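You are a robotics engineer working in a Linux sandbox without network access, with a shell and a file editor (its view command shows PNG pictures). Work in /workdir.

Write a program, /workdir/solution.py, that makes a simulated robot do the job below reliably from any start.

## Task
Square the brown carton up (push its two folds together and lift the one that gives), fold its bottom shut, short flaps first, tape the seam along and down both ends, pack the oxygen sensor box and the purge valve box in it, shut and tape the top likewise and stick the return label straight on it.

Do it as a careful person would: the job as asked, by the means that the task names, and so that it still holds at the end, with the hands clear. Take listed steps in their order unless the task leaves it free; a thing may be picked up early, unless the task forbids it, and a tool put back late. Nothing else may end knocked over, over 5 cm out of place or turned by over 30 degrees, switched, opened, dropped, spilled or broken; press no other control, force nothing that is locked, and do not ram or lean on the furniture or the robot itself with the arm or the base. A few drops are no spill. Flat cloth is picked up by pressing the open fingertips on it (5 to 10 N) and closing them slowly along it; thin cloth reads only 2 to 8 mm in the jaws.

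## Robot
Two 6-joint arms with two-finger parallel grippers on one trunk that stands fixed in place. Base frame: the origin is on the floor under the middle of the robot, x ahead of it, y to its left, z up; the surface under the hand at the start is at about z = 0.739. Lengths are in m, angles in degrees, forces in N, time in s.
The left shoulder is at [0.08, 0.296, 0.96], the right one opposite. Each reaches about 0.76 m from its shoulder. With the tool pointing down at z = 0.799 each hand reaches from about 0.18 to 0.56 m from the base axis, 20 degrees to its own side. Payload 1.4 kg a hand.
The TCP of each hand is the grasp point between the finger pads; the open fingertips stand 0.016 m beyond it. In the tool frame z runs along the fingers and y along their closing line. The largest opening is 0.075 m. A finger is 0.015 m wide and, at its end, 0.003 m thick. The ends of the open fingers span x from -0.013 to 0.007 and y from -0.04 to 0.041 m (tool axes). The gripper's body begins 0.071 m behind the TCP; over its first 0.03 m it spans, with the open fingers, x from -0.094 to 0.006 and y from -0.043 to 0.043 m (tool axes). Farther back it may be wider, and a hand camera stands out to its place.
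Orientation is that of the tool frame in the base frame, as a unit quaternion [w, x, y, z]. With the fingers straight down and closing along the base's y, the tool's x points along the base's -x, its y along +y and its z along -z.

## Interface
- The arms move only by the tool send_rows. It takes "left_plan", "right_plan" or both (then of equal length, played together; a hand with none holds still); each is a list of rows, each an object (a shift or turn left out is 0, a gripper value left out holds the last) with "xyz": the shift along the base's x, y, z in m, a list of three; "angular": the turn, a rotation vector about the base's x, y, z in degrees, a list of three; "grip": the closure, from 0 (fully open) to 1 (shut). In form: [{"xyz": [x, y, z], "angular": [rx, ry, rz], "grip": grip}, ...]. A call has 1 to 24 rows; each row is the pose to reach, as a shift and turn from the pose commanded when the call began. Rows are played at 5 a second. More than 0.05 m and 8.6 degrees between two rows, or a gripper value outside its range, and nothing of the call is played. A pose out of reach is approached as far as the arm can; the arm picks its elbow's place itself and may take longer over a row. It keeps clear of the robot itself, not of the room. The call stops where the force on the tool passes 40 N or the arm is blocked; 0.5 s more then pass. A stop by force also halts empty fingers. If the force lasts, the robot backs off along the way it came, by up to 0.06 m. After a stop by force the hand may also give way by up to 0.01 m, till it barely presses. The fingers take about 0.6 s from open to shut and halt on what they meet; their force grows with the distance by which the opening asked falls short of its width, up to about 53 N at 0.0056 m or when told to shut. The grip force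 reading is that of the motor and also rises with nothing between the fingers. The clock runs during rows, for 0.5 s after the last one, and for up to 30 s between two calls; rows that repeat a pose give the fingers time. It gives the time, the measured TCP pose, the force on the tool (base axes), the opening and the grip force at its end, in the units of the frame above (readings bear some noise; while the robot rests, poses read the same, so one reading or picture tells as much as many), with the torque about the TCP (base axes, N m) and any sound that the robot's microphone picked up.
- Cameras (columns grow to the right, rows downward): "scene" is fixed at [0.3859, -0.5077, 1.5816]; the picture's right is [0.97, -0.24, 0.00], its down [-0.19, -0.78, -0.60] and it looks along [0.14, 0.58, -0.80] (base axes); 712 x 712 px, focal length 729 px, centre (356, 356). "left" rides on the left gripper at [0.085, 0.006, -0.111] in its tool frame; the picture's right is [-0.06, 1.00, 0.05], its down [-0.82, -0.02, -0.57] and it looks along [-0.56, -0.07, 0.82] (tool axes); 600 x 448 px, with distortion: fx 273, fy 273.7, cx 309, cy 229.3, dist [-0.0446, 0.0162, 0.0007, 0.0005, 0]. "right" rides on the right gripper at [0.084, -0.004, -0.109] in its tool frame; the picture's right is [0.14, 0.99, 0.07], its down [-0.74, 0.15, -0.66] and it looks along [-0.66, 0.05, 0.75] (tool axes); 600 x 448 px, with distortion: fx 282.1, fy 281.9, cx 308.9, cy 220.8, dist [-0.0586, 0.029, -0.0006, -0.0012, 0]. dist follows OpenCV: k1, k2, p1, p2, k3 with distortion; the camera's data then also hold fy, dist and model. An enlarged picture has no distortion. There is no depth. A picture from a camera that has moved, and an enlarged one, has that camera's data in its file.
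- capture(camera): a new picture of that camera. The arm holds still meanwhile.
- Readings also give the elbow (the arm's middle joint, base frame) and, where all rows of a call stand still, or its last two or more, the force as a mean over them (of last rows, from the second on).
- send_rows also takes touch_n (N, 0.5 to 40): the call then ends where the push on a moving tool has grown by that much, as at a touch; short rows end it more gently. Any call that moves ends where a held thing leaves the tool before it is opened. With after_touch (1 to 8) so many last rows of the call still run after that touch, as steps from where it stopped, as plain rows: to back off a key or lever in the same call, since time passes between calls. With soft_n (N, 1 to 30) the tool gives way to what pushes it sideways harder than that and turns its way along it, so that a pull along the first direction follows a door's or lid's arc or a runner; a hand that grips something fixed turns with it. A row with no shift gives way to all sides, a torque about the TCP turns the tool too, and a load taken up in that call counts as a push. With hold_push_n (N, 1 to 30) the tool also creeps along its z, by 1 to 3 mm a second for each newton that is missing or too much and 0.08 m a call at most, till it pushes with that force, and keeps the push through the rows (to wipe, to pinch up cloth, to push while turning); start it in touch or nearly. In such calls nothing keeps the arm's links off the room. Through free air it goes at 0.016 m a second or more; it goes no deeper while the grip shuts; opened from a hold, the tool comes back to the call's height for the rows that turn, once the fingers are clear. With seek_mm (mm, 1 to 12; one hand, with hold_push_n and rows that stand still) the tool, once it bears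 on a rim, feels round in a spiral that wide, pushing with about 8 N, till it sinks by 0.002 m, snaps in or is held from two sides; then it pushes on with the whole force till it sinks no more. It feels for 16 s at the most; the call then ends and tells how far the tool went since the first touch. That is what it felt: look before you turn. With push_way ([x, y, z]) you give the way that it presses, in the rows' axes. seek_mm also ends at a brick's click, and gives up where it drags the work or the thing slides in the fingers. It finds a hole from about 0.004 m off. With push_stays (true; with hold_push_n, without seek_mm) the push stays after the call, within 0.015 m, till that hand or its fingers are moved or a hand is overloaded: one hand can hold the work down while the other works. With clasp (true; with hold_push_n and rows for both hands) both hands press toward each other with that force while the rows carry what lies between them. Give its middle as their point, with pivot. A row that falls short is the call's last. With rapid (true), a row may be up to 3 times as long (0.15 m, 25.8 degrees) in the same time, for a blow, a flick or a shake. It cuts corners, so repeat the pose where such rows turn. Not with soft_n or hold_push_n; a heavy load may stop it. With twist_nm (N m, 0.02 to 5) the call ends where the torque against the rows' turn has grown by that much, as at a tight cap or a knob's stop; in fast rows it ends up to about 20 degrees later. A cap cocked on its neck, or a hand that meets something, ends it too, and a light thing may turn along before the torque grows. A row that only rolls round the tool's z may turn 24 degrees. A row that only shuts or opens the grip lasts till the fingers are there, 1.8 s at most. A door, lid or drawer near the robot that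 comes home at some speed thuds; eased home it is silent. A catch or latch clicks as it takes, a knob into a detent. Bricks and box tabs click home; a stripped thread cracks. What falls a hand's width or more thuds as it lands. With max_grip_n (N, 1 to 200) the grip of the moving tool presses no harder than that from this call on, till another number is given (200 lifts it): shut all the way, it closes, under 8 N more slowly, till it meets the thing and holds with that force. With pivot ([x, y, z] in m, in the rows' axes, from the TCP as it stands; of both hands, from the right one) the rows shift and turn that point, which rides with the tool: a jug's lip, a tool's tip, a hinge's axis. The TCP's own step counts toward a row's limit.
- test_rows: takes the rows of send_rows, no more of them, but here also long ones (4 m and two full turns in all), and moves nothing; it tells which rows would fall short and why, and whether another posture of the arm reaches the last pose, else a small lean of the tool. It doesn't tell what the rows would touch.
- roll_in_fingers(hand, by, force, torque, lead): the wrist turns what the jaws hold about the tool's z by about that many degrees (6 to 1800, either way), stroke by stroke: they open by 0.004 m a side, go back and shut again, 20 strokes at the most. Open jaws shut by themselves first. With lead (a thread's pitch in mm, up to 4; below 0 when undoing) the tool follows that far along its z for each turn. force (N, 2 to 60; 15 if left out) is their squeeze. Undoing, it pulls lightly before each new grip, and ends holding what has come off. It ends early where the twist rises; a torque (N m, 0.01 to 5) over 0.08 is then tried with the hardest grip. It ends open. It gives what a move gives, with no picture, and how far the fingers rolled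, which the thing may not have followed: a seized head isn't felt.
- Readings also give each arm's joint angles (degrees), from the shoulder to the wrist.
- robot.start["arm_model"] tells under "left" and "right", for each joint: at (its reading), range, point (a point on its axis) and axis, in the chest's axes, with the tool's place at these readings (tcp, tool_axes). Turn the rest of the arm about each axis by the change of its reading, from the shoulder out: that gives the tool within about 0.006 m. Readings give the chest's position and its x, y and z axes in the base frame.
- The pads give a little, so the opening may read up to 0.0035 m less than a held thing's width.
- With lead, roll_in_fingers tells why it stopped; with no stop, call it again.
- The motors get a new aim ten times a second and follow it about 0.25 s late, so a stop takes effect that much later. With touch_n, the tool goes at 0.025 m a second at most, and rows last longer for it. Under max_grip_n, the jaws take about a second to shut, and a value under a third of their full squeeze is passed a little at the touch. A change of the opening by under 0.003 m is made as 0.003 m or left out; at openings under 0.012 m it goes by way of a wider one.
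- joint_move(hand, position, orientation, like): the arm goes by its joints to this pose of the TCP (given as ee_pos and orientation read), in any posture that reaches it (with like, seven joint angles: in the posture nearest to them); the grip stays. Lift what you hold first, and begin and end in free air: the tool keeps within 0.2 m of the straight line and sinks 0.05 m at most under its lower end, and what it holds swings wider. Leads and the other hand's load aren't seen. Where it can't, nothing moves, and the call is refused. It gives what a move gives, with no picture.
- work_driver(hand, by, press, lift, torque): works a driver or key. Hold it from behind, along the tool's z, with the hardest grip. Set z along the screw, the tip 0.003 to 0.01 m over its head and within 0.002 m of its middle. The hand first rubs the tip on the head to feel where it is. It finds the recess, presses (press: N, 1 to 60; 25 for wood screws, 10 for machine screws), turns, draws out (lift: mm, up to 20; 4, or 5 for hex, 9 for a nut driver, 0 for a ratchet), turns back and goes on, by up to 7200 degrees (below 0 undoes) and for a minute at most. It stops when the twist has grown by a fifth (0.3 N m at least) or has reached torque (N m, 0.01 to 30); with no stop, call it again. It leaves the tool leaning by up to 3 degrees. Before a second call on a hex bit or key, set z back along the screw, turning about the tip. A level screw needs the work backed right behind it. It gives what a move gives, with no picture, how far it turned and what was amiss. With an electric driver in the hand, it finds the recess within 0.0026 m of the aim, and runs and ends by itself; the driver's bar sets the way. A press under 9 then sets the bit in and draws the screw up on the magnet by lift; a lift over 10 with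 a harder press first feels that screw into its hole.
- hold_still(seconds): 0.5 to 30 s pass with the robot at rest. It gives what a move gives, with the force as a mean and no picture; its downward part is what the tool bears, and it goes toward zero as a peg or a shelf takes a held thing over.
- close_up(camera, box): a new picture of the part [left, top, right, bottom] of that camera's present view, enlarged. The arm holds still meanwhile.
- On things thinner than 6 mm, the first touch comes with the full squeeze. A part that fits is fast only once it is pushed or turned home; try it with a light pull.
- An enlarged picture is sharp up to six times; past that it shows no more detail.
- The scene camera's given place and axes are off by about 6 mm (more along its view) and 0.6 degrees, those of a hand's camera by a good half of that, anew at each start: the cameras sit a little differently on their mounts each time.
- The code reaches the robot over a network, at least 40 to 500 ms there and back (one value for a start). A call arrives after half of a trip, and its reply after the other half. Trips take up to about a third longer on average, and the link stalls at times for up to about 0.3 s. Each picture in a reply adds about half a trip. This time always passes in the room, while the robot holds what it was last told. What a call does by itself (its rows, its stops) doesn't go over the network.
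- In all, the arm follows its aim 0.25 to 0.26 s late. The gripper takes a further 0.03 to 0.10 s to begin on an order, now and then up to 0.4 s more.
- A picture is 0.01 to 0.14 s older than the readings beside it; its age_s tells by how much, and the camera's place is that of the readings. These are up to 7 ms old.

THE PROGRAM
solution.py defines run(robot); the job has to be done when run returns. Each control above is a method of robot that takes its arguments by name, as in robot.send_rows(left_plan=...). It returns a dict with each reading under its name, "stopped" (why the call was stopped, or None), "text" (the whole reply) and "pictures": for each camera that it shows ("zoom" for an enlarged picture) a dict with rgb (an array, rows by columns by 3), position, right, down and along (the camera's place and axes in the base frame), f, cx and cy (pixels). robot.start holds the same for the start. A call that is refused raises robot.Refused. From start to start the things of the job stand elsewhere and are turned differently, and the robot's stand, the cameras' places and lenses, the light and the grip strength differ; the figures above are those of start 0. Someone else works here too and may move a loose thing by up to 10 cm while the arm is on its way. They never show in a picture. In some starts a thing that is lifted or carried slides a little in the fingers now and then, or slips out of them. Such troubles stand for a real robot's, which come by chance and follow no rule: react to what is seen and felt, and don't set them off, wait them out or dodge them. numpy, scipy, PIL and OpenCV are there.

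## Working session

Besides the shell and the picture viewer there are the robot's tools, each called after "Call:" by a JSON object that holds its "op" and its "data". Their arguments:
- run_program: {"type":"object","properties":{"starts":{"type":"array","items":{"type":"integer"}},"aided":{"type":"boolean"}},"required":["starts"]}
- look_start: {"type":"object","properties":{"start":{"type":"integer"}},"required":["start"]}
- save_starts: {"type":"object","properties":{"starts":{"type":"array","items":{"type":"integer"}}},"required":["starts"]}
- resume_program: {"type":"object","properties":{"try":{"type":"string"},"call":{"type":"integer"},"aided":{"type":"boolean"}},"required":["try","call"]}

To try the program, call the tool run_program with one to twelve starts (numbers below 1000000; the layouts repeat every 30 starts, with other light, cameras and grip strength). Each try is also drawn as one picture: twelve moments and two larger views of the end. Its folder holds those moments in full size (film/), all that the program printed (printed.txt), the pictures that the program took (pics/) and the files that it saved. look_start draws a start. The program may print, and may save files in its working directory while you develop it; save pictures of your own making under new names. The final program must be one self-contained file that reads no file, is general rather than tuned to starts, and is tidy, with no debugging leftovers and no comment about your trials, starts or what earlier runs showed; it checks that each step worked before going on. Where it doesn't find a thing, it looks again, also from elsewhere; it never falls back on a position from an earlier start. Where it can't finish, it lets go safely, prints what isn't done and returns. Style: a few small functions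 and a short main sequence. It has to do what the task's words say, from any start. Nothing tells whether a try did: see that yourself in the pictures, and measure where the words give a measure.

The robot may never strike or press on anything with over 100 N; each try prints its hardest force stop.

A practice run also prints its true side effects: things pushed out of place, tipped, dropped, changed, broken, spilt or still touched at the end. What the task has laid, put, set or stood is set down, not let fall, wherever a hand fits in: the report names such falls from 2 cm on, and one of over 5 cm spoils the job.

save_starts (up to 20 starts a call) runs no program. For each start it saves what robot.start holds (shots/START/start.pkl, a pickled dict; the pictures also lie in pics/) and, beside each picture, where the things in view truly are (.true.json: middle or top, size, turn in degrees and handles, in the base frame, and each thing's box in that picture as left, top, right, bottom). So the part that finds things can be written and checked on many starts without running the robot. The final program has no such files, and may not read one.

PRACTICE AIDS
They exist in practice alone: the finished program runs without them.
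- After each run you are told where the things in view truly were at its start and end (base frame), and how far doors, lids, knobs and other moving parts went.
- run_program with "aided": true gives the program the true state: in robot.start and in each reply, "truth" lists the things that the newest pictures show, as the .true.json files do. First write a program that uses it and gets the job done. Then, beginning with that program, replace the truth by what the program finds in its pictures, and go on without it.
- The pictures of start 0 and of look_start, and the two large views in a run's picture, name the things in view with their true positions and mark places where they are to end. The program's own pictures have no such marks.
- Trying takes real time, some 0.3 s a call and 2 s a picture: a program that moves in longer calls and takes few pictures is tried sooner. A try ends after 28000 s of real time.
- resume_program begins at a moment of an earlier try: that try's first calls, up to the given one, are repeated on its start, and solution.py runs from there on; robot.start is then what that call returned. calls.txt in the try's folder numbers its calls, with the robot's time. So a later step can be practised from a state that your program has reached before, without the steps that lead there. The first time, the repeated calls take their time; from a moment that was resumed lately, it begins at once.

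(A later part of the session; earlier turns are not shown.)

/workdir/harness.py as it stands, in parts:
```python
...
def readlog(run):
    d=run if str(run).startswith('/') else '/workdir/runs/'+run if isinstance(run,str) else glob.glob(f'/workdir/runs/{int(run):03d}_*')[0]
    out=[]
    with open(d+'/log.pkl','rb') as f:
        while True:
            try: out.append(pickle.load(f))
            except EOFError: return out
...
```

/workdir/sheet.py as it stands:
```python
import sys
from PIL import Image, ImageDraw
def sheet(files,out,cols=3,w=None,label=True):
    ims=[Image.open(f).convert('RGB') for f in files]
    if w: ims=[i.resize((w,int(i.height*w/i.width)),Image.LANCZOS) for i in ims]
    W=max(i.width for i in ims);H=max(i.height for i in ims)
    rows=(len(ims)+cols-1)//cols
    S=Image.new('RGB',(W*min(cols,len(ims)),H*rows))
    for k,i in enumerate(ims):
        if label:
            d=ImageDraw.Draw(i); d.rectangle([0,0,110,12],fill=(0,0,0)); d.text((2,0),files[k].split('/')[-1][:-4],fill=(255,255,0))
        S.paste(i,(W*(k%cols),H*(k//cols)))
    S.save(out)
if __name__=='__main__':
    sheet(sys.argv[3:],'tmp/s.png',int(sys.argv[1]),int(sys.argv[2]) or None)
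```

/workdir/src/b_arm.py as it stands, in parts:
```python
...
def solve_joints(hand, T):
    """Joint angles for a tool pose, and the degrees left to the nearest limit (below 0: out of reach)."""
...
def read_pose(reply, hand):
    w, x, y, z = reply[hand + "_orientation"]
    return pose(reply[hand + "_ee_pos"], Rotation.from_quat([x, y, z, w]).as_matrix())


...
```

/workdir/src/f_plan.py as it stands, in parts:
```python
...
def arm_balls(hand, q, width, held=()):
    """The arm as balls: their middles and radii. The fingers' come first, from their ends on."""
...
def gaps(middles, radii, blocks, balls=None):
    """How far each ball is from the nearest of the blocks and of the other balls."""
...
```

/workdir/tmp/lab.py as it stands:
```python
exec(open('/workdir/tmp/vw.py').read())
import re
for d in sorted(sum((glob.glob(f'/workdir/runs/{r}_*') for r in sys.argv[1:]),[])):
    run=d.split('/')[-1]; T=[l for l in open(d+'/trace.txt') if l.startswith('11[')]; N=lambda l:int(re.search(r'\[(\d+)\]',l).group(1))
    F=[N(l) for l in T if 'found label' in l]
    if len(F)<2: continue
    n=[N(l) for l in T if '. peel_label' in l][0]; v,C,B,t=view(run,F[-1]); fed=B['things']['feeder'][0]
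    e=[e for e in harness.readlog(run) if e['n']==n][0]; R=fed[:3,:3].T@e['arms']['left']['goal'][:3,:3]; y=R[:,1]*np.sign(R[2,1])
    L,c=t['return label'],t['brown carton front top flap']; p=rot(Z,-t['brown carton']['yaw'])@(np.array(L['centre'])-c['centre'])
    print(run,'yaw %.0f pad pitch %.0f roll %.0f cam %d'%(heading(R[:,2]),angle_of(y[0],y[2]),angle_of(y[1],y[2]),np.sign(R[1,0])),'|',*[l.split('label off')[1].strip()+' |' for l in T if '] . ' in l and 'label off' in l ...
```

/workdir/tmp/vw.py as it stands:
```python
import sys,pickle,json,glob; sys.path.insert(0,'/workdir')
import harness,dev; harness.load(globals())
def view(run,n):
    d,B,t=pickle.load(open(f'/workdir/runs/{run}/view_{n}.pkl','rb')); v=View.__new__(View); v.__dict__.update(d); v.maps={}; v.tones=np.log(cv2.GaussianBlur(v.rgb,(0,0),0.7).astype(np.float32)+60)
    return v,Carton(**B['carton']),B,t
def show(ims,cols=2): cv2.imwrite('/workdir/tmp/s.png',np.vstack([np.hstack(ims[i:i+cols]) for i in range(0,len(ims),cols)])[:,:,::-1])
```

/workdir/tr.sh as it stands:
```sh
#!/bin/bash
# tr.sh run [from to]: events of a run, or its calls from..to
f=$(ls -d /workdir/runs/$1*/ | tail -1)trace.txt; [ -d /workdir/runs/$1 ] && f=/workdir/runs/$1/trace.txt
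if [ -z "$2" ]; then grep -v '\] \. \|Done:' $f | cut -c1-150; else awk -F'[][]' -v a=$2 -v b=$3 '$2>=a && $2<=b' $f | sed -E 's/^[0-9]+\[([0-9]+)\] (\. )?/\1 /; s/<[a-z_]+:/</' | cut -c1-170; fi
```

```bash
cd /workdir && ./tr.sh 128 | grep -v peek | cut -c1-120; python3 tmp/lab.py 128
```

```text
0[716] cost choose_spot [-0.08 -0.85  0.38] 0.90
11[716] STEP sticking the label on
11[725] ! [725] left hand out of reach, approached as far as the arm can row 1 (row 1: the arm would meet the robot's bo
11[725] ! Trouble: out of reach
11[726] ! [726] left hand out of reach, approached as far as the arm can row 1 (row 1: the arm would meet the robot's bo
11[728] ! [728] left hand out of reach, approached as far as the arm can row 1 (row 1: the arm would meet the robot's bo
11[729] ! clamp r 0mm 9deg
11[733] cost way<withdraw right 0/20  spare -4  2.82
11[745] seen 0.82 off 0 2 1, 0 0 0 op 92 fl 90 94 90 93 / 92 fl 90 90 90 90
11[754] ! [754] left hand out of reach, approached as far as the arm can row 2 (row 2: the arm would meet the robot's bo
11[754] ! Trouble: out of reach
11[758] ! clamp r 0mm 9deg
11[762] cost way<withdraw right 0/20  spare -5  3.09
11[776] seen 0.85 off 0 1 1, 0 0 0 op 92 fl 90 94 90 93 / 92 fl 90 90 90 90
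11[785] ! [785] left hand out of reach, approached as far as the arm can row 2 (row 2: the arm would meet the robot's bo
11[785] ! Trouble: out of reach
11[786] ! [786] left hand out of reach, approached as far as the arm can row 1 (row 1: the arm would meet the robot's bo
11[788] ! [788] left hand out of reach, approached as far as the arm can row 1 (row 1: the arm would meet the robot's bo
11[789] ! clamp r 0mm 9deg
11[793] cost way<withdraw right 0/20  spare -4  3.01
11[800] seen 0.80 off 0 1 1, 0 0 0 op 92 fl 90 94 90 93 / 92 fl 90 90 92 90
11[809] ! [809] left hand out of reach, approached as far as the arm can row 2 (row 2: the arm would meet the robot's bo
11[809] ! Trouble: out of reach
11[810] ! [810] left hand out of reach, approached as far as the arm can row 1 (row 1: the arm would meet the robot's bo
11[812] ! [812] left hand out of reach, approached as far as the arm can row 1 (row 1: the arm would meet the robot's bo
11[813] ! clamp r 0mm 9deg
11[817] cost way<withdraw right 0/20  spare -3  2.65
11[829] seen 0.75 off -1 1 1, 0 0 0 op 92 fl 90 94 90 93 / 92 fl 92 90 92 90
11[838] ! [838] left hand out of reach, approached as far as the arm can row 2 (row 2: the arm would meet the robot's bo
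11[838] ! Trouble: out of reach
11[839] ! [839] left hand out of reach, approached as far as the arm can row 1 (row 1: the arm would meet the robot's bo
11[841] ! [841] left hand out of reach, approached as far as the arm can row 1 (row 1: the arm would meet the robot's bo
11[842] ! clamp r 0mm 9deg
11[846] cost way<withdraw right 0/20  spare -5  3.21
11[849] ! Stopped: a step went wrong five times. Not done: sticking the label on
```

```bash
cd /workdir && ./tr.sh 128 720 725 | cut -c1-130; cat > tmp/t6.py <<'E'
import sys; run=sys.argv[1]; N=list(map(int,sys.argv[2:])); sys.argv=['x']; __name__='t'
exec(open('/workdir/whole.py').read())
print=_pr
for e in harness.readlog(run):
    if e['n'] in N:
      for h in HANDS:
        for T in (read_pose(e['reply'],h),e['arms'][h]['told']):
          q=solve_joints(h,T)[0]; m,rr=arm_balls(h,q,0.0); g=gaps(m,rr,TRUNK); k=g.argmin(); print(e['n'],h,q.round(),T[:3,3].round(3),'z',T[:3,2].round(1),'x',T[:3,0].round(1),k,round(1000*g[k]),m[k].round(3))
E
python3 tmp/t6.py 128_start2 724 725
```

```text
720 go:142<26 off -1 1 1, 0 0 0 op 92 fl 90 94 90 93 | 1 -1 -1 F 0 1 2 ; 3 -1 2 F 1 -2 -1 
721 lead_carton:27<42 off -1 1 1, 0 0 0 op 92 fl 90 94 90 93 | 1 0 -2 F -1 2 0 ; 1 -1 0 F 6 -2 -3 
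722 lead_carton:31<42 off -1 2 1, 0 0 -1 op 92 fl 90 94 90 93 | 2 -1 -3 F -3 5 0 ; -2 0 0 F 9 -9 1 
723 lead_carton:31<42 off -7 -6 1, 0 0 -6 op 92 fl 90 94 90 93 | 3 1 -2 F -2 7 -1 ; -4 3 0 F 9 -8 -2 
724 lead_carton:35<42 off -7 -6 1, 0 0 -6 op 92 fl 90 94 90 93 | 1 2 -5 F -1 0 -3 ; -1 0 0 F 4 -1 -2 
725 ! [725] left hand out of reach, approached as far as the arm can row 1 (row 1: the arm would meet the robot's body; short by 0
725 lead_carton:36<42 off -7 -6 1, 0 0 -6 op 92 fl 90 94 90 93 | 16 -17 -1 F 3 -1 -2 ; -6 11 3 F -4 2 2 
725 ! Trouble: out of reachTraceback (most recent call last):
  File "/workdir/tmp/t6.py", line 4, in <module>
    for e in harness.readlog(run):
             ~~~~~~~~~~~~~~~^^^^^
  File "/workdir/harness.py", line 37, in readlog
    d=run if str(run).startswith('/') else '/workdir/runs/'+run if isinstance(run,str) else glob.glob(f'/workdir/runs/{int(run):03d}_*')[0]
                                                                                                                       ~~~^^^^^
TypeError: int() argument must be a string, a bytes-like object or a real number, not 'function'
```

```bash
cd /workdir && sed -i 's/; run=sys/; RUN=sys/; s/readlog(run)/readlog(RUN)/' tmp/t6.py && python3 tmp/t6.py 128_start2 724 725 754| grep left; python3 sheet.py 2 560 $(ls runs/128_start2/film/*.png | tail -1) start0/pics/000_scene.png
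```

```text
724 left [-29.  49. 148. -71.  40. -88.] [0.293 0.01  0.779] z [ 0.2 -0.9 -0.5] x [-0.8 -0.4  0.4] 40 19 [0.191 0.076 0.863]
724 left [-29.  48. 148. -71.  40. -88.] [0.291 0.007 0.785] z [ 0.2 -0.9 -0.4] x [-0.9 -0.4  0.3] 40 17 [0.189 0.076 0.867]
725 left [-28.  49. 150. -73.  40. -88.] [0.293 0.017 0.781] z [ 0.2 -0.9 -0.4] x [-0.8 -0.4  0.3] 40 17 [0.189 0.083 0.864]
725 left [-25.  50. 154. -76.  44. -86.] [0.274 0.036 0.781] z [ 0.2 -0.9 -0.4] x [-0.8 -0.4  0.4] 40 1 [0.173 0.105 0.865]
754 left [-27.  47. 150. -71.  44. -84.] [0.287 0.02  0.791] z [ 0.2 -0.9 -0.4] x [-0.9 -0.4  0.3] 40 14 [0.186 0.094 0.869]
754 left [-25.  48. 153. -74.  46. -82.] [0.277 0.035 0.786] z [ 0.2 -0.9 -0.4] x [-0.9 -0.4  0.3] 40 3 [0.175 0.11  0.864]
```

View /workdir/tmp/s.png

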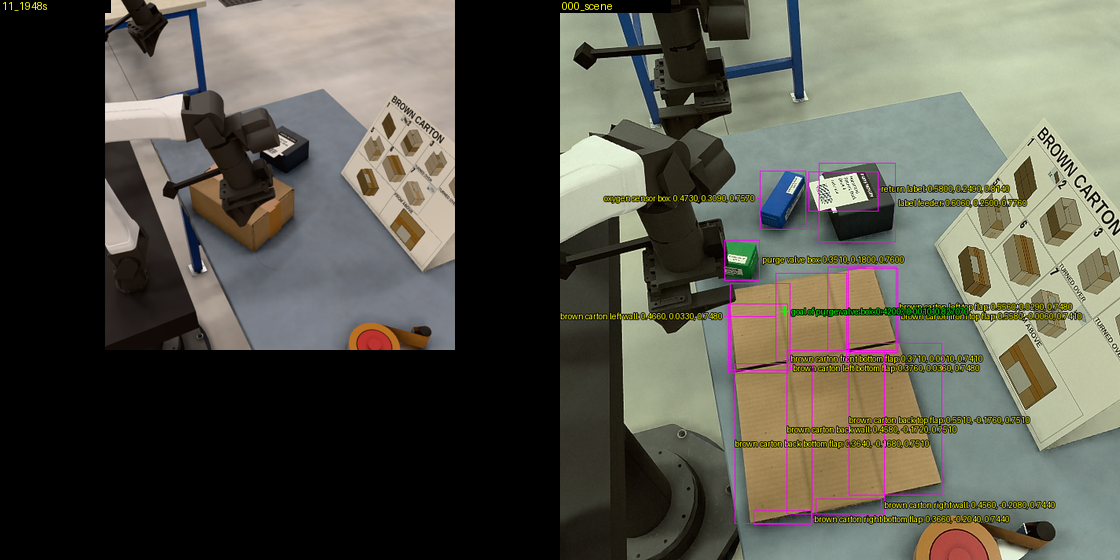

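```bash
cd /workdir && wc -l src/*.py && cat src/g2_room.py && cat src/l_label.py
```

```text
   140 src/a_geom.py
   243 src/b_arm.py
    66 src/c2_shapes.py
   140 src/c_camera.py
    87 src/e2_find.py
   115 src/e_fit.py
   105 src/f_plan.py
    92 src/g2_room.py
   229 src/g_bench.py
   102 src/h0_open.py
   108 src/h_turn.py
   170 src/i_flaps.py
   184 src/j_tape.py
   107 src/k_pack.py
    90 src/l_label.py
    77 src/m_main.py
  2055 total


# ------------------------------------------- looking round and making room

LOOKOUTS = (((-25, 32, 68, 81, 9, 42), (25, 20, 94, 79, 12, 54)),
            ((-45, -22, 131, 25, -18, 99), (13, 8, 53, 80, -35, 106)),
            ((-48, -2, 92, 79, -46, 78), (-36, -2, 134, 29, -52, 51)),
            ((22, -14, 95, 79, 4, 73), (-44, 22, 112, 42, -54, 33)),
            ((-31, 31, 82, 81, -26, -7), (17, 28, 75, 80, -3, -43)),
            ((3, 8, 133, 11, 51, -89), (20, -12, 72, 80, 50, -101)),
            ((0, 15, 54, 77, 54, -105), (54, -12, 120, 42, 53, -77)),
            ((-25, 0, 100, 80, 0, -10), (-15, 0, 100, 80, 0, 10)))


def survey(arms):
    """Looks at the table from many sides, which also shows the arms' errors, and finds the things on it."""
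    views = []
    for postures in LOOKOUTS:
        arms.swing(dict(left=1, right=1), **{hand: tool_pose(hand, vec(*q)) for hand, q in zip(HANDS, postures)})
        views += [View(arms, hand) for hand in HANDS]
    calibration, flat = Calibration(arms, views), [(tube_middle(0), vec((LONG + SHORT) / 2, DEEP / 2 + FLAP, BOARD))]
    front = calibration.level_on(locate(views, "brown", flat, pose((0.45, -0.15, 0.74), rot(Z, -90)), 0.4, (-50, 0, 50))[0])
    balance_colours(arms, views, front)
    bench = Bench(arms, front, table_edges(views, front[2, 3]))
    foot = locate(views, "pale", [(pose(0.03 * X), vec(0.03, 0.215, 0))], bench.edges[0] @ pose((0.42, -0.22, 0)), 0.23, (0,))[0]
    bench.things["leaflet"] = foot @ turned(Y, -60) @ pose((0.15, 0, -0.02)), vec(0.15, 0.22, 0.02)
    for name, half, hand, height in (("green", BOXES["green"], "left", 0), ("blue", BOXES["blue"], "left", 0),
                                     ("label", LABEL, "left", 2 * FEEDER[2]), ("gun", GUN, "right", 0)):
        bench.things[name] = pose((0.5, 0.35 * SIDE[hand] - 0.2, bench.level + height + half[2])), half
        bench.find(name, hand, views, 0.4)
    bench.things["feeder"] = bench.things["label"][0] @ pose((0.026, 0, -FEEDER[2])), FEEDER
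    bench.spots = Spots(bench)
    return bench


def choose_spot(bench, cartons, wish, slack, inset, awkward=lambda frames: 0):
    """Where the carton, in all these shapes, has room and is that far in on the table. `wish` tells where the arms
    work best: distance and bearing from the left arm's foot, and a turn; `slack` how much each of them may differ."""
    points = dots([block for carton in cartons for block in carton.blocks()])
    fixtures = [bench.things[name] for name in ("leaflet", "feeder", "label")]

    def placed(x):
        distance, bearing, turn = np.moveaxis(wish + x * slack, -1, 0)
        return pose(arm_foot("left") * (1, 1, 0) + vec(distance * cosd(bearing), distance * sind(bearing), bench.level), rot(Z, bearing + turn))

    def cost(x):
        room = gaps(spread_out(placed(x), points), 0, fixtures).min(-1)
        lacks = np.maximum(0, [0.035 - room, inset - bench.inside(placed(x)[:, :3, 3])])
        return np.sum(x ** 2, 1) + np.sum((lacks / 0.015) ** 4, 0) + 5 * awkward(placed(x))

    x = search(cost, (-4, -4, -4), (4, 4, 4), 250)
    return placed(x) @ cartons[0].frame


class Spots:
    """Where the carton is to be for each part of the job, and the room that it takes there."""

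    def __init__(self, bench):
        flat = Carton(tube_middle(2))
        tube = Carton(turned(X, -90), 90).at_height(0)
        lying, upright = (Carton(turned(X, tilt), 90, np.repeat((0, 90), 4)).at_height(0) for tilt in (0, -90))
        self.flat = choose_spot(bench, [flat, flat.opened(136)], vec(0.6, -50, -60), vec(0.07, 10, 12), 0.14,
                                lambda front: opening_risk(bench, front))
        self.bottom_up = choose_spot(bench, [tube], vec(0.545, -48, -4.5), vec(0.02, 4, 2), 0.1)
        self.lying = choose_spot(bench, [lying], vec(0.56, -44, -46), vec(0.025, 5, 10), 0.1)
        self.packing = choose_spot(bench, [upright], vec(0.48, -45, -18), vec(0.01, 4, 5), 0.09)
        self.top_up = choose_spot(bench, [upright], vec(0.52, -48, -7.5), vec(0.025, 4, 2), 0.09)
        self.labelling = choose_spot(bench, [upright], vec(0.52, -48, -7.5), vec(0.04, 6, 10), 0.09,
                                     lambda places: feeder_risk(bench, places))
        self.room = flat.moved(self.flat).opened(136).blocks() + [(self.flat @ pose((0.26, -0.03, 0)), vec(0.06, 0.1, 0.1))] + [
            (frame @ carton.bulk()[0], carton.bulk()[1]) for carton, frame in
            ((flat, bench.carton.frame), (flat, self.flat), (tube, self.bottom_up), (lying, self.lying), (upright, self.packing), (upright, self.top_up))]


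def crowding(bench, name, frame, margin, others=True):
    """0 where a thing is well on the table and that far from the carton's room and from the other things."""
    blocks = bench.spots.room + [block for other, block in bench.things.items() if others and other != name]
    points = dots([(np.eye(4), bench.things[name][1])])
    balls = GUN_BALLS if name == "gun" else np.c_[points, np.zeros(len(points))]
    room = gaps(spread_out(frame, balls[:, :3]), balls[:, 3], blocks).min(-1)
    return np.sum((np.maximum(0, [margin - room, 0.07 - bench.inside(frame[..., :3, 3])]) / 0.02) ** 2, 0)


def free_place(bench, name, margin, low, high, awkward):
    """A place for a thing between two bounds for x, y and heading: free, handy and not far from where it is."""
    frame, half = bench.things[name]

    def placed(x):
        return pose(vec(x[..., 0], x[..., 1], bench.level + half[2]), rot(Z, x[..., 2]))

    x = search(lambda x: crowding(bench, name, placed(x), margin) + awkward(placed(x)) + length(x[:, :2] - frame[:2, 3]), low, high)
    return placed(x)


# ----------------------------------------------------------------- labelling

PINCH = vec(-0.043, 0, 0)


def laying_down(place):
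    """The label's frames on its way onto a place: its far end, which droops, comes down first."""
    stops = ((-0.04, 0.09, 8), (-0.016, 0.075, 8), (-0.016, 0.066, 8), (-0.034, 0.04, 5), (-0.042, 0.008, 3))
    return [place @ pose((along, 0, height), rot(Y, slope)) @ pose(-PINCH) for along, height, slope in stops]


def label_grasp(turn, slope, camera_way):
    """A pinch of the label's free end that bends it but does not twist it."""
    return fingertip(PINCH, rot(Y, slope) @ rot(Z, turn) @ aim(X, -Y) @ rot(Z, 180 * (camera_way > 0)))


def feeder_risk(bench, places):
    """0 where the shut carton, standing at these places, leaves the hand room at the feeder."""
    middles, radii = bench.balls("left", bench.things["label"][0] @ pose(-0.04 * X) @ label_grasp(-15, 36, -1))
    room = gaps(spread_out(inv(places), middles), radii, [(np.eye(4), vec(LONG / 2, SHORT / 2, DEEP) + BOARD)]).min(-1)
    return np.maximum(0, 1 - room / 0.025) ** 2


def plan_label_grasp(bench, label, place):
    """The pinch that best suits both the feeder and the place."""
    blocks, widths = bench.blocks(), (0.04, 0.04, 0, 0, 0, 0.01)
    frames = [label, label @ pose(-0.04 * X), label @ pose((-0.03, 0, 0.1))] + laying_down(place)[::2]

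    def cost(x):
        return (x[:, 0] / 70) ** 2 + ((x[:, 1] - 22) / 35) ** 2 + sum(
            risk("left", frame @ label_grasp(*x.T), blocks, None, width, (), 12) for frame, width in zip(frames, widths))

    return label_grasp(*search(cost, (-70, 15, -1), (70, 50, 1), 60, 5))


def dab(bench, points):
    """Presses the right fingertip on points of the carton, one after the other, and stays on the last."""
    arms, scene = bench.arms, (bench.blocks(), bench.balls("left"))
    for T in plan_stroke("right", points, [scene] * len(points), lambda T, k: 1 + T[:, 2, 2]):
        if arms["right"].push.any():
            arms.move(right=shifted(arms["right"].goal, 0.02 * Z))
        bench.go("right", shifted(T, 0.02 * Z), 1)
        arms.move(0.05, right=T)
        arms.press(right=-8 * Z)


def peel_label(bench, place):
    """Pinches the end of the label that juts out of the feeder and lifts it off."""
    arms, fed = bench.arms, bench.things["feeder"][0] @ pose((-0.026, 0, FEEDER[2]))
    bench.things["label"] = fed, LABEL
    bench.find("label", "left", [], 0.12)
    label = bench.things.pop("label")[0]
    label[2, 3] = fed[2, 3]
    grasp = plan_label_grasp(bench, label, place)
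    bench.go("left", label @ pose(-0.04 * X) @ grasp, 0.48)
    arms.move(0.05, left=label @ grasp)
    if length(arms["left"].lag()) > 0.007:
        raise Failed("the fingers did not get round the label")
    arms.move(0.015, grips=dict(left=0.87), left=shifted(label @ grasp, 0.012 * Z))
    with suppress(Stopped):
        arms.grip("left", 1)
    drooping = apply(inv(grasp) @ pose(PINCH, rot(Y, 15)), vec((0.03, 0.06, 0.085), 0, 0))
    arms["left"].carry(balls=np.c_[drooping, np.full(3, 0.035)])
    bench.loads["left"] = "label", grasp
    arms.move(0.05, grips=dict(left=1), left=[label @ pose(shift) @ grasp for shift in ((-0.01, 0, 0.02), (-0.03, 0, 0.1))])


def stick_label(bench):
    if not (bench.loads or close_to(bench.carton.frame, bench.spots.labelling, 0.025, 15)):
        shift_carton(bench, bench.spots.labelling)
    arms, place = bench.arms, bench.carton.face() @ pose(0.043 * Y)
    if not bench.loads:
        peel_label(bench, place)
    way = [frame @ bench.loads["left"][1] for frame in laying_down(place)]
    bench.go("left", way[0])
    arms.move(0.05, left=way[1:])
    arms["left"].carry()
    bench.loads.clear()
    dab(bench, [apply(place, (0.03, 0, 0.002))])
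    arms.grip("left", 0.85)
    arms.move(0.04, left=shifted(way[-1], place[:3, :3] @ (-0.048, 0, 0.004)))
    bench.withdraw("left")
    dab(bench, apply(place, [(along, across, 0.002) for along in (0.045, 0, -0.045) for across in (-0.024, 0.024)]))
    bench.withdraw("right")
    bench.things["label"] = place, LABEL
    bench.find("label", "left", [], 0.08)
    if not close_to(bench.things["label"][0], place, 0.03, 8):
        raise Failed("the label is not straight on the carton")
```

```bash
cd /workdir && cat src/f_plan.py && cat src/m_main.py && cat go.sh build.sh
```

```text
# ------------------------------------------------------------------ planning

FINGER_BALLS = ((0, 0.011, 0.003), (0.001, -0.001, 0.005), (-0.013, -0.001, 0.005), (0, -0.015, 0.006), (-0.013, -0.015, 0.006),
                (-0.026, -0.015, 0.006), (-0.002, -0.03, 0.009), (-0.021, -0.03, 0.009), (-0.04, -0.03, 0.009),
                (-0.006, -0.05, 0.014), (-0.035, -0.05, 0.014), (-0.064, -0.05, 0.014))
LINK_BALLS = {6: [(x, y, -0.074, 0.02) for x in (-0.012, -0.044, -0.076) for y in (-0.029, 0, 0.029)]
              + [(-0.044, 0, z, 0.033) for z in (-0.11, -0.14, -0.172)]
              + [(x, 0, -0.122, 0.01) for x in (0, 0.02, 0.04, 0.06)] + [(0.088, 0, -0.119, 0.022)],
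              3: [(0.074, 0, 0.07, 0.038), (0.03, 0, 0.05, 0.035), (0, 0, 0, 0.045)],
              2: [(x, 0, 0.06, 0.04) for x in (0.06, 0.11, 0.16, 0.2)] + [(0, 0, 0, 0.1)],
              1: [(0, 0, z, 0.05) for z in (0.12, 0.2)]}
TRUNK = [(pose((0, 0, 0.88)), vec(0.15, 0.42, 0.04)), (pose((0, 0, 0.45)), vec(0.08, 0.08, 0.45))]
ARM_GAP, HAND_BALLS = 0.01, 2 * len(FINGER_BALLS) + len(LINK_BALLS[6])


def arm_balls(hand, q, width, held=()):
    """The arm as balls: their middles and radii. The fingers' come first, from their ends on."""
    frames = link_frames(hand, q)
    fingers = [(x, side * (width / 2 + 0.8 * r), z, r) for x, z, r in FINGER_BALLS for side in (-1, 1)]
    groups = [(6, fingers)] + list(LINK_BALLS.items()) + [(6, held)] * (len(held) > 0)
    middles = [spread_out(frames[link], np.array(balls)[:, :3]) for link, balls in groups]
    return np.concatenate(middles, axis=-2), np.concatenate([np.array(balls)[:, 3] for _, balls in groups])


def gaps(middles, radii, blocks, balls=None):
    """How far each ball is from the nearest of the blocks and of the other balls."""
    points = middles.reshape(-1, 3).T.astype(np.float32)
    nearest = np.ones(points.shape[1], np.float32)
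    for T, half in blocks:
        back = inv(T).astype(np.float32)
        out = abs(back[:3, :3] @ points + back[:3, 3:]) - half.astype(np.float32)[:, None]
        nearest = np.minimum(nearest, np.sqrt(np.sum(np.maximum(out, 0) ** 2, 0)) + np.minimum(out.max(0), 0))
    if balls is not None:
        others, sizes = (a[balls[1] > 0.008].astype(np.float32) for a in balls)
        squares = np.sum(others ** 2, 1)[:, None] - 2 * others @ points + np.sum(points ** 2, 0)
        nearest = np.minimum(nearest, np.min(np.sqrt(abs(squares)) - sizes[:, None], 0) - ARM_GAP)
    return nearest.reshape(middles.shape[:-1]) - radii


def risk(hand, T, blocks, balls=None, width=0.0, held=(), touching=6, margin=0.0):
    """0 for poses that are well within reach and clear; 1 where a joint is at its limit or the arm touches."""
    q, spare = solve_joints(hand, T)
    middles, radii = arm_balls(hand, q, width, held)
    to_shoulder = length(middles - arm_foot(hand) - 0.03 * Z) - radii - 0.08 + (np.arange(len(radii)) >= HAND_BALLS)
    room = np.minimum(gaps(middles, radii, blocks + TRUNK, balls) - margin, to_shoulder)
    lack = np.maximum(0, 1 - room / np.clip(radii, 0.005, 0.022))[..., touching:]
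    return np.maximum(0, 1.3 - spare / 10) ** 2 + lack.max(-1) ** 2 + 0.02 * (np.sum(lack ** 2, -1) + (q[..., 5] / 100) ** 2)


def leaning(lean_x, lean_y, roll):
    """Tool axes: fingers down and camera toward the robot, rolled, then the fingers' ends swung along x and y."""
    return from_turn(vec(lean_y, -lean_x, 0)) @ rot(Z, roll) @ aim(-Z, -X)


def fingertip(point, R):
    return pose(point - R @ FINGER_END, R)


def smoothest(options, costs, turn):
    """One of the orientations for each step, so that their costs and the turns between them add up to the least."""
    total, routes = costs[0], np.arange(len(costs[0]))[:, None]
    for before, now, cost in zip(options, options[1:], costs[1:]):
        sums = total + (3 - now.reshape(-1, 9) @ before.reshape(-1, 9).T) / np.radians(turn) ** 2
        total, routes = cost + sums.min(1), np.c_[routes[sums.argmin(1)], np.arange(len(cost))]
    return [option[k] for option, k in zip(options, routes[total.argmin()])]


def plan_stroke(hand, points, scenes, wish, turn=60):
    """Poses that lead the shut fingertips along points, clear of the blocks and balls that `scenes` has for each."""
    dice = np.random.default_rng(0)
    options = [leaning(*dice.uniform((-40, -90, -170), (100, 90, 170), (1500, 3)).T)] * len(points)
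    for scatter in (16, 10, 6, 3, 0):
        stops = [fingertip(point, option) for point, option in zip(points, options)]
        costs = [risk(hand, T, *scene) + wish(T, k) for k, (T, scene) in enumerate(zip(stops, scenes))]
        best = smoothest(options, costs, turn)
        nudges = from_turn(np.r_[np.zeros((1, 3)), dice.normal(size=(200, 3)) * scatter])
        options = [nudges @ R for R in best]
    return [fingertip(point, R) for point, R in zip(points, best)]


def plan_way(hand, start, goal, blocks, balls, width, held=()):
    """Poses that lead through free air from one pose to another."""
    a, b = solve_joints(hand, start)[0], solve_joints(hand, goal)[0]
    even = np.linspace(0, 1, int(np.clip(abs(b - a).max() / 4, 10, 26)))[1:-1, None]
    shares = even - 0.08 * np.sin(2 * np.pi * even)

    def way(x):
        bow = (x * abs(x) * vec(40, 45, 45, 45, 45, 45, 15, 18, 18, 20, 20, 20))[..., None, :]
        return tool_pose(hand, a + shares * (b - a) + np.sin(np.pi * even) * bow[..., :6] + np.sin(2 * np.pi * even) * bow[..., 6:])

    def risks(T):
        return risk(hand, T, blocks, balls, width, held, 0, 0.015 * np.sin(np.pi * even))

    def cost(x):
        T = way(x)
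        ends = np.broadcast_to([start[:3, 3], goal[:3, 3]], (len(x), 2, 3))
        strides = length(np.diff(np.concatenate([ends[:, :1], T[..., :3, 3], ends[:, 1:]], 1), axis=1))
        return length(risks(T)) + 0.12 * np.sum(x ** 4, 1) + 4 * np.sum(strides ** 2, 1)

    T = way(np.zeros(12))
    if risks(T).max() > 0.25:
        T = way(search(cost, -np.ones(12), np.ones(12), 100, 8))
    return list(T) + [goal]


# ------------------------------------------------------------------- the job

STEPS = (("setting the boxes aside", clear_boxes),
         ("laying the tape gun ready", park_gun),
         ("squaring the carton up", square_up),
         ("standing it on its end", lambda bench: stand_on_end(bench, bench.spots.bottom_up)),
         ("folding the bottom's short flaps", fold_short_flaps),
         ("shutting and taping the bottom", shut_and_tape),
         ("turning the carton over", turn_over),
         ("packing the purge valve box", lambda bench: pack(bench, "green")),
         ("packing the oxygen sensor box", lambda bench: pack(bench, "blue")),
         ("folding the top's short flaps", fold_short_flaps),
         ("shutting and taping the top", shut_and_tape),
         ("sticking the label on", stick_label),
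         ("putting the tape gun back", return_gun))


def put_back(bench, hand):
    name, grasp = bench.loads[hand]
    place = bench.things[name][0]
    bench.go(hand, shifted(place @ grasp, 0.05 * Z))
    bench.arms.move(0.06, **{hand: place @ grasp})
    bench.release(hand, place, 0.07)
    bench.arms.move(**{hand: shifted(place @ grasp, 0.07 * Z)})


def let_go(bench):
    """Frees both hands: what they still hold goes back to where it was, and what they have lost is looked for.
    The sticky label stays in the hand."""
    arms, lost = bench.arms, {}
    loads = {hand: load for hand, load in bench.loads.items() if load[0] != "label"}
    with suppress(Stopped):
        arms.move(**{hand: arm.at() for hand, arm in arms.items()})
    for hand, arm in arms.items():
        if hand in loads and arms.grip(hand, 1) < 0.01:
            lost[hand], grasp = loads.pop(hand)
            before = bench.things[lost[hand]][0]
            bench.release(hand, shifted(before, (arm.goal @ inv(grasp) - before)[:3, 3] * (1, 1, 0)), 0.03)
        elif hand not in bench.loads:
            arm.carry()
            arms.grip(hand, 0.6)
        with suppress(Stopped):
            arms.move(**{hand: [shifted(arm.goal @ pose(-0.04 * Z), height * Z) for height in (0.01, 0.08)]})
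    for hand in loads:
        put_back(bench, hand)
    bench.withdraw(*HANDS)
    for hand, name in lost.items():
        bench.find(name, hand, [], 0.35)


def attempt(bench, step):
    """Does a step; where that goes wrong, frees the hands, looks at the carton and begins it again."""
    for tries in range(5):
        try:
            if tries:
                let_go(bench)
                bench.see_carton(*bench.carton.tumbled())
            return step(bench)
        except Failed as trouble:
            print("Trouble:", trouble)
    with suppress(Failed):
        let_go(bench)
    raise Failed("a step went wrong five times")


def run(robot):
    steps = list(STEPS)
    try:
        bench = survey(Arms(robot))
        while steps:
            attempt(bench, steps[0][1])
            print("Done:", steps.pop(0)[0])
        bench.withdraw(*HANDS)
    except (Failed, robot.Refused) as trouble:
        print(f"Stopped: {trouble}. Not done:", ", ".join(name for name, _ in steps))
#!/bin/bash
# go.sh UNTIL [run step]
F=None; [ -n "$2" ] && F="('$2',$3)" && python3 -c "import pickle;print('call',pickle.load(open('/workdir/runs/$2/step_$3.pkl','rb'))[0])"
printf "import sys; sys.path.insert(0,'/workdir')\nFROM=$F; UNTIL=$1\nexec(open('/workdir/full.py').read())\n$4\n_go=run\ndef run(robot): _go(robot)\n" > /workdir/solution.py
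#!/bin/bash
cd /workdir && python3 -c "
import glob
open('solution.py','w').write(''.join(open(f).read() for f in sorted(glob.glob('src/*.py'))))" && python3 -c "import solution" && wc -l solution.py
```

```bash
cd /workdir && cat src/h_turn.py && cat src/g_bench.py
```

```text
# -------------------------------------------------------- turning the carton

SCOOP = 18.0


def slickness(T, push):
    """0 where the shut fingers press that way with the rubber edge of one pad."""
    along, across, straight = (push @ T[:, :3, :3]).T
    return (along / 0.55) ** 4 + np.maximum(0, 1 - abs(across) / 0.3) ** 2 + (1 - straight)


def lead_carton(bench, pin, *legs):
    """Takes the carton between two fingertips, on a line through `pin`, and leads it through lists of frames."""
    arms, frames = bench.arms, np.array(sum(legs, [bench.carton.frame]))
    scenes = [(bench.blocks(bench.carton.moved(frame)),) for frame in frames]
    inward = {hand: SIDE[hand] * frames[:, :3, 0] for hand in HANDS}
    paths = {hand: plan_stroke(hand, apply(frames, pin - SIDE[hand] * (LONG / 2 + BOARD + 0.002) * X), scenes,
                               lambda T, k: slickness(T, inward[hand][k]), 25) for hand in HANDS}

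    def tips_at(k, gap=0.0):
        return {hand: shifted(paths[hand][k], -gap * inward[hand][k]) for hand in HANDS}

    for hand, T in tips_at(0, 0.02).items():
        bench.go(hand, T, 1)
    arms.move(0.05, **tips_at(0))
    done = 0
    for count in (1, *map(len, legs)):
        done += count
        arms.move(0.08, push={hand: 8 * inward[hand][done - 1] for hand in HANDS},
                  **{hand: paths[hand][done - count:done] for hand in HANDS})
        if (arms["right"].tip() - arms["left"].tip()) @ inward["left"][done - 1] < LONG - 0.008:
            break
    arms.move(**tips_at(done - 1))
    arms.move(0.08, **tips_at(done - 1, 0.03))
    bench.carton = bench.carton.moved(frames[done - 1]).at_height(bench.level)
    bench.see_carton(*bench.carton.tumbled())


def shift_carton(bench, goal):
    lead_carton(bench, np.zeros(3), [blend(bench.carton.frame, goal, share) for share in (0.25, 0.5, 0.75, 1)])


def roll_carton(bench):
    """Lifts the carton beside its middle, so that it swings by a quarter turn, and sets it down."""
    middle = bench.carton.balance()
    *rising, end = (bench.carton.tipped(angle, middle).frame for angle in (-27, -54, -90))
    lead_carton(bench, middle + 0.058 * end[2, :3], rising + [shifted(end, 0.06 * Z)], [end])


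def plan_pinch(bench, goal):
    """Poses that scoop up the edge of the lying carton's upper flap and tip the carton over its far edge."""
    carton, edge = bench.carton, vec(0, -DEEP / 2 - FLAP, (SHORT + BOARD) / 2)
    end, heel = carton.moved(goal), -edge - FLAP * sind(carton.flaps[4]) * Y
    _, ahead, below = carton.balance() - edge - 0.028 * Y
    raised, leant = carton.tipped(-angle_of(ahead, -below), edge), end.tipped(32, heel)
    stages = [carton.tipped(-SCOOP, edge), raised] \
        + [carton.moved(blend(raised.frame, leant.frame, share)).at_height(bench.level + 0.03) for share in (0, 0.5, 1)] \
        + [leant, end.tipped(16, heel), end]

    def poses(x):
        grasp = fingertip(edge + vec(x[..., 2], 0.028, 0), rot(Z, x[..., 0]) @ aim(Y, X) @ rot(Z, 180 * (x[..., 1] > 0)))
        path = [stage.frame @ grasp for stage in stages]
        return [shifted(path[0], apply(carton.frame, edge) - apply(stages[0].frame, edge))] + path + [path[-1] @ pose(-0.05 / cosd(x[..., :1]) * Z)]

    def cost(x):
        return sum(risk("left", T, blocks, None, 0.03, (), 24) for T, blocks in zip(poses(x), scenes)) + (x[:, 0] / 150) ** 2 + (x[:, 2] / 0.06) ** 2

    scenes = [bench.blocks(stage) for stage in [carton] + stages + [end]]
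    x = search(cost, (-65, -1, -0.03), (65, 1, 0.03), 80, 5)
    return poses(x)


def stand_on_end(bench, goal):
    """Stands the lying carton up, with the end that faces the robot on top."""
    arms, carton = bench.arms, bench.carton
    if carton.stands():
        return
    path = plan_pinch(bench, goal)
    slope = carton.frame[:3, :3] @ rot(X, -SCOOP)
    ready = shifted(path[0], 0.014 * slope[:, 2])
    bench.withdraw("right")
    bench.go("left", shifted(ready, -0.05 * slope[:, 1]), 0.35)
    arms.move(0.08, left=[ready, shifted(ready, 0.025 * Z)])
    arms.move(0.08, grips=dict(left=1), left=shifted(path[0], 0.06 * Z))
    arms.move(0.1, 30, left=path[1:6])
    arms.move(0.08, 25, left=path[6:-1] + [shifted(path[-2], 0.022 * Z)] * 6 + [path[-2]])
    arms.grip("left", 0.6)
    arms.move(left=path[-1])
    bench.carton = carton.moved(goal)
    bench.see_carton(carton)
    if not bench.carton.stands():
        raise Failed("the carton does not stand on its end")


def turn_over(bench):
    """Lays the carton on its side and then stands it on its bottom."""
    if bench.carton.is_shut():
        bench.carton = bench.carton.reversed()
    for _ in range(7):
        if bench.carton.stands() or close_to(bench.carton.frame, bench.spots.lying, 0.025, 10):
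            return stand_on_end(bench, bench.spots.packing)
        if bench.carton.frame[2, 2] > 0.9:
            shift_carton(bench, bench.spots.lying)
        else:
            roll_carton(bench)
    raise Failed("the carton could not be turned over")


# ------------------------------------------------- what is known of the work

NAMES = dict(green="purge valve box", blue="oxygen sensor box", gun="tape gun", label="return label")
SIDES = ((-0.4, 0, 1), (0.4, 0.3, 1), (-1, -0.3, 0.8))


class Carton:
    def __init__(self, frame, opening=2.0, flaps=np.zeros(8)):
        self.frame, self.opening, self.flaps = frame, opening, np.array(flaps, float)

    def blocks(self):
        return carton_blocks(self.frame, self.opening, self.flaps)

    def moved(self, frame):
        return Carton(frame, self.opening, self.flaps)

    def reversed(self):
        """The same carton with its other end as the one to work on."""
        return Carton(self.frame @ turned(X, 180), 180 - self.opening, self.flaps[[6, 5, 4, 7, 2, 1, 0, 3]])

    def tipped(self, angle, about=np.zeros(3)):
        return self.moved(self.frame @ pose(about, rot(X, angle)) @ pose(-about)).at_height(self.lowest())

    def tumbled(self):
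        """The carton on each of the three other sides that it may roll onto."""
        return [self.tipped(angle) for angle in (90, 180, 270)]

    def front(self):
        return self.frame @ inv(tube_middle(self.opening))

    def opened(self, opening):
        """The lying carton with its walls raised to that angle."""
        return Carton(self.front() @ tube_middle(opening), opening, self.flaps)

    def face(self):
        """The middle of the working end when it is shut: x along the seam, z outwards."""
        return self.frame @ turned(X, 90) @ pose((DEEP + BOARD) / 2 * Z)

    def folded(self, sides, angle):
        carton = self.moved(self.frame)
        carton.flaps[:4][list(sides)] = angle
        return carton

    def stands(self):
        """Whether the working end is on top."""
        return self.frame[2, 1] < -0.9

    def is_shut(self):
        return min(self.flaps[[FRONT, BACK]]) > 78

    def hinge(self, side, angle):
        return self.frame @ flap_frame(wall_frames(self.opening), -1, side, angle)

    def on_flap(self, side, angle, radius, off=0.0):
        """A point over the outside of a flap at the working end."""
        return apply(self.hinge(side, angle), (0, -radius, -BOARD / 2 - off))

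    def balance(self):
        """Its centre of mass, in its own frame."""
        blocks = carton_blocks(np.eye(4), self.opening, self.flaps)
        return np.average([T[:3, 3] for T, _ in blocks], axis=0, weights=[half.prod() for _, half in blocks])

    def bulk(self):
        """One block around all of it, in its own frame."""
        points = dots(carton_blocks(np.eye(4), self.opening, self.flaps))
        return pose((points.min(0) + points.max(0)) / 2), np.ptp(points, axis=0) / 2

    def lowest(self):
        return min(T[2, 3] - abs(T[2, :3]) @ half for T, half in self.blocks())

    def at_height(self, z):
        return self.moved(shifted(self.frame, (z - self.lowest()) * Z))


def match_carton(views, guess):
    """Fits the carton from a guess on: the share that fits and the carton."""
    def shaped(x):
        walls = Carton(nudged(guess.frame, x), guess.opening + x[4], guess.flaps).at_height(guess.lowest() + x[2])
        return Carton(walls.frame, walls.opening, guess.flaps + x[5:])

    flat, shut = guess.opening < 10, np.repeat(np.all(guess.flaps.reshape(2, 4) == 90, 1), 4)
    spread = np.r_[0.03, 0.03, 0.002, 10, 0.1 if flat or shut.any() else 10, np.where(shut | flat, 0.1, 3)]
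    x, share = fit_shape(views, lambda x: shaped(x).blocks(), np.zeros(13), spread, "brown", (24, 16, 10, 6, 4, 3))
    x[2], x[5:] = 0, np.where(abs(x[5:]) < 6, 0, x[5:])
    return share, shaped(x)


def read_flaps(views, carton):
    """Tries the flaps of the working end at all angles and keeps those at which their edges show best."""
    def support(side, angle):
        blocks = carton.folded([side], angle).blocks()
        edges = [find_edges(view, blocks, "brown", 3) for view in views]
        return np.sum(1 / (1 + (edge_misses(views, edges, blocks) / 2) ** 2)) - 0.35 * sum(len(edge[0]) for edge in edges) \
            - min(8, abs(angle - carton.flaps[side]))

    for side in (FRONT, BACK, LEFT, RIGHT):
        if side == LEFT and carton.is_shut():
            break
        carton = carton.folded([side], max([carton.flaps[side], *range(0 if side % 2 else -32, 125, 4)], key=lambda angle: support(side, angle)))
    return carton


def find_carton(views, guess):
    """Fits the carton where it is guessed to be, or else round about, and reads its flaps."""
    matches = [match_carton(views, guess)]
    if matches[0][0] < 0.65:
        roughs = locate(views, "brown", [guess.bulk()], guess.frame, 0.25, (-60, 0, 60))
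        matches += [match_carton(views, guess.moved(rough)) for rough in roughs]
    carton = match_carton(views, best_of(matches)[1])[1]
    return match_carton(views, read_flaps(views, carton) if carton.stands() else carton)


class Bench:
    """The table with the things on it, and the arms' ways between them."""

    def __init__(self, arms, front, edges):
        self.arms, self.level, self.edges = arms, front[2, 3], edges
        self.carton, self.things, self.homes, self.loads = Carton(front @ tube_middle(2)), {}, {}, {}

    def blocks(self, carton=None, without=()):
        table = (pose((0.75, -0.2, self.level - 0.05)), vec(0.55, 1, 0.05))
        gone = [*without, *(name for name, _ in self.loads.values())]
        return [table] + [block for name, block in self.things.items() if name not in gone] + (carton or self.carton).blocks()

    def inside(self, points):
        """How far points are from the table's nearest edge."""
        return np.min([apply(inv(edge), points)[..., 0] for edge in self.edges], 0)

    def balls(self, hand, *poses):
        """The arm with what it holds, where it is or at all of these poses."""
        arm = self.arms[hand]
        middles, radii = arm_balls(hand, solve_joints(hand, np.array(poses or [arm.goal]))[0], arm.width, arm.held)
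        return middles.reshape(-1, 3), np.tile(radii, len(middles))

    def go(self, hand, T, closure=None):
        arm = self.arms[hand]
        if solve_joints(hand, T)[1] < -8:
            raise Failed(f"the {hand} hand does not reach that far")
        way = plan_way(hand, arm.goal, T, self.blocks(), self.balls(OTHER[hand]), arm.width, arm.held)
        self.arms.move(0.22, 40, None if closure is None else {hand: closure}, **{hand: way})
        self.arms.settle(hand)
        if length(arm.lag()) > 0.03:
            raise Failed(f"something is in the way of the {hand} hand")

    def withdraw(self, *hands):
        """Lifts hands off what they press on and takes them out of the way."""
        for hand in hands:
            if self.arms[hand].push.any():
                self.arms.move(**{hand: self.arms[hand].goal})
                self.arms.move(**{hand: shifted(self.arms[hand].goal, 0.04 * Z)})
            self.go(hand, tool_pose(hand, vec(20 * SIDE[hand], -10, 100, 70, 0, 0)))

    def turn_to(self, hand, point, side, distance):
        """Aims the hand's camera at a point, from that side of it as far as the arm can."""
        mount, (middles, radii) = self.arms[hand].mount, self.balls(OTHER[hand])
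        blocks, other = [(T, half + 0.02) for T, half in self.blocks()], (middles, radii + 0.03)

        def cost(q):
            T = tool_pose(hand, q)
            sight = point - (T @ mount)[:, :3, 3]
            return risk(hand, T, blocks, other, 0.0, self.arms[hand].held, 0) + 30 * (length(sight) - distance) ** 2 \
                + 8 * (1 - np.sum((T @ mount)[:, :3, :3] @ unit((0, -0.3, 1)) * unit(sight), 1)) + (1 + unit(sight) @ unit(side))

        self.go(hand, tool_pose(hand, search(cost, (-80, -40, 30, -60, -75, -105), (80, 70, 150, 80, 75, 105))))

    def look(self, hand, point, side, distance=0.36):
        self.turn_to(hand, point, side, distance)
        return View(self.arms, hand)

    def find(self, name, hand, views, radius=0.2):
        """Finds a thing in the views, around where it was; else the hand looks for it from other sides."""
        frame, half = self.things[name]
        sectors = range(0, 360, 60) if name == "gun" else (-60, 0, 60)
        for side in [None] * bool(views) + list(SIDES):
            views = views + [self.look(hand, frame[:3, 3], side)] if side else views
            matches = [match_thing(views, name, frame, half)]
            fallen = [(shifted(frame, (self.level + size[2] - frame[2, 3]) * Z), size) for size in (half, half[[0, 2, 1]])]
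            for near, size in [(frame, half)] + fallen * (name in BOXES):
                if best_of(matches)[0] < 0.6:
                    roughs = locate(views, *looks_of(name, size), near, radius, sectors)[:3]
                    matches += [match_thing(views, name, rough, size) for rough in roughs]
            if best_of(matches)[0] > 0.52:
                self.things[name] = best_of(matches)[1:]
                return
        raise Failed(f"the {NAMES[name]} is not to be seen")

    def see_carton(self, *others):
        """Looks how the carton lies: as it is thought to, or in one of the other ways. A surprise gets more looks."""
        views, likeliest = [], self.carton
        for side in SIDES:
            for hand in HANDS:
                self.turn_to(hand, likeliest.frame[:3, 3], vec(*side) + 0.5 * SIDE[hand] * Y, 0.4)
            views += [View(self.arms, hand) for hand in HANDS]
            share, likeliest = find_carton(views, self.carton)
            if others and share < 0.65:
                rival = best_of([find_carton(views, other) for other in others])
                share, likeliest = rival if rival[0] > share + 0.06 else (share, likeliest)
            expected = close_to(likeliest.frame, self.carton.frame, 0.06, 25) and abs(likeliest.flaps - self.carton.flaps).max() < 15
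            if share > 0.5 and (expected or side == SIDES[-1]):
                self.carton = likeliest
                return
        raise Failed("the carton is not to be seen")

    def reach_for(self, name, hand, plan, height, closure):
        """Brings the hand down on a thing, and follows if that has been moved meanwhile; gives the grasp."""
        for _ in range(4):
            grasp = plan()
            self.go(hand, shifted(self.things[name][0] @ grasp, height * Z), closure)
            self.find(name, hand, [View(self.arms, hand)])
            pick = self.things[name][0] @ grasp
            if close_to(self.arms[hand].goal, shifted(pick, height * Z), 0.012, 6):
                self.arms.move(0.08, **{hand: [shifted(pick, 0.8 * height * Z), pick]})
                return grasp
        raise Failed(f"the {NAMES[name]} is out of reach")

    def take(self, name, hand, grasp, width, force):
        self.loads[hand] = name, grasp
        if abs(self.arms.grip(hand, 1, max_grip_n=force) - width) > 0.3 * width:
            self.release(hand, self.things[name][0], 0.075)
            raise Failed(f"the hand did not get hold of the {NAMES[name]}")

    def release(self, hand, place, width):
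        name = self.loads.pop(hand)[0]
        self.things[name] = place, self.things[name][1]
        self.arms[hand].carry()
        self.arms.move(**{hand: self.arms[hand].goal})
        self.arms.grip(hand, 1 - width / 0.075, max_grip_n=200)
```

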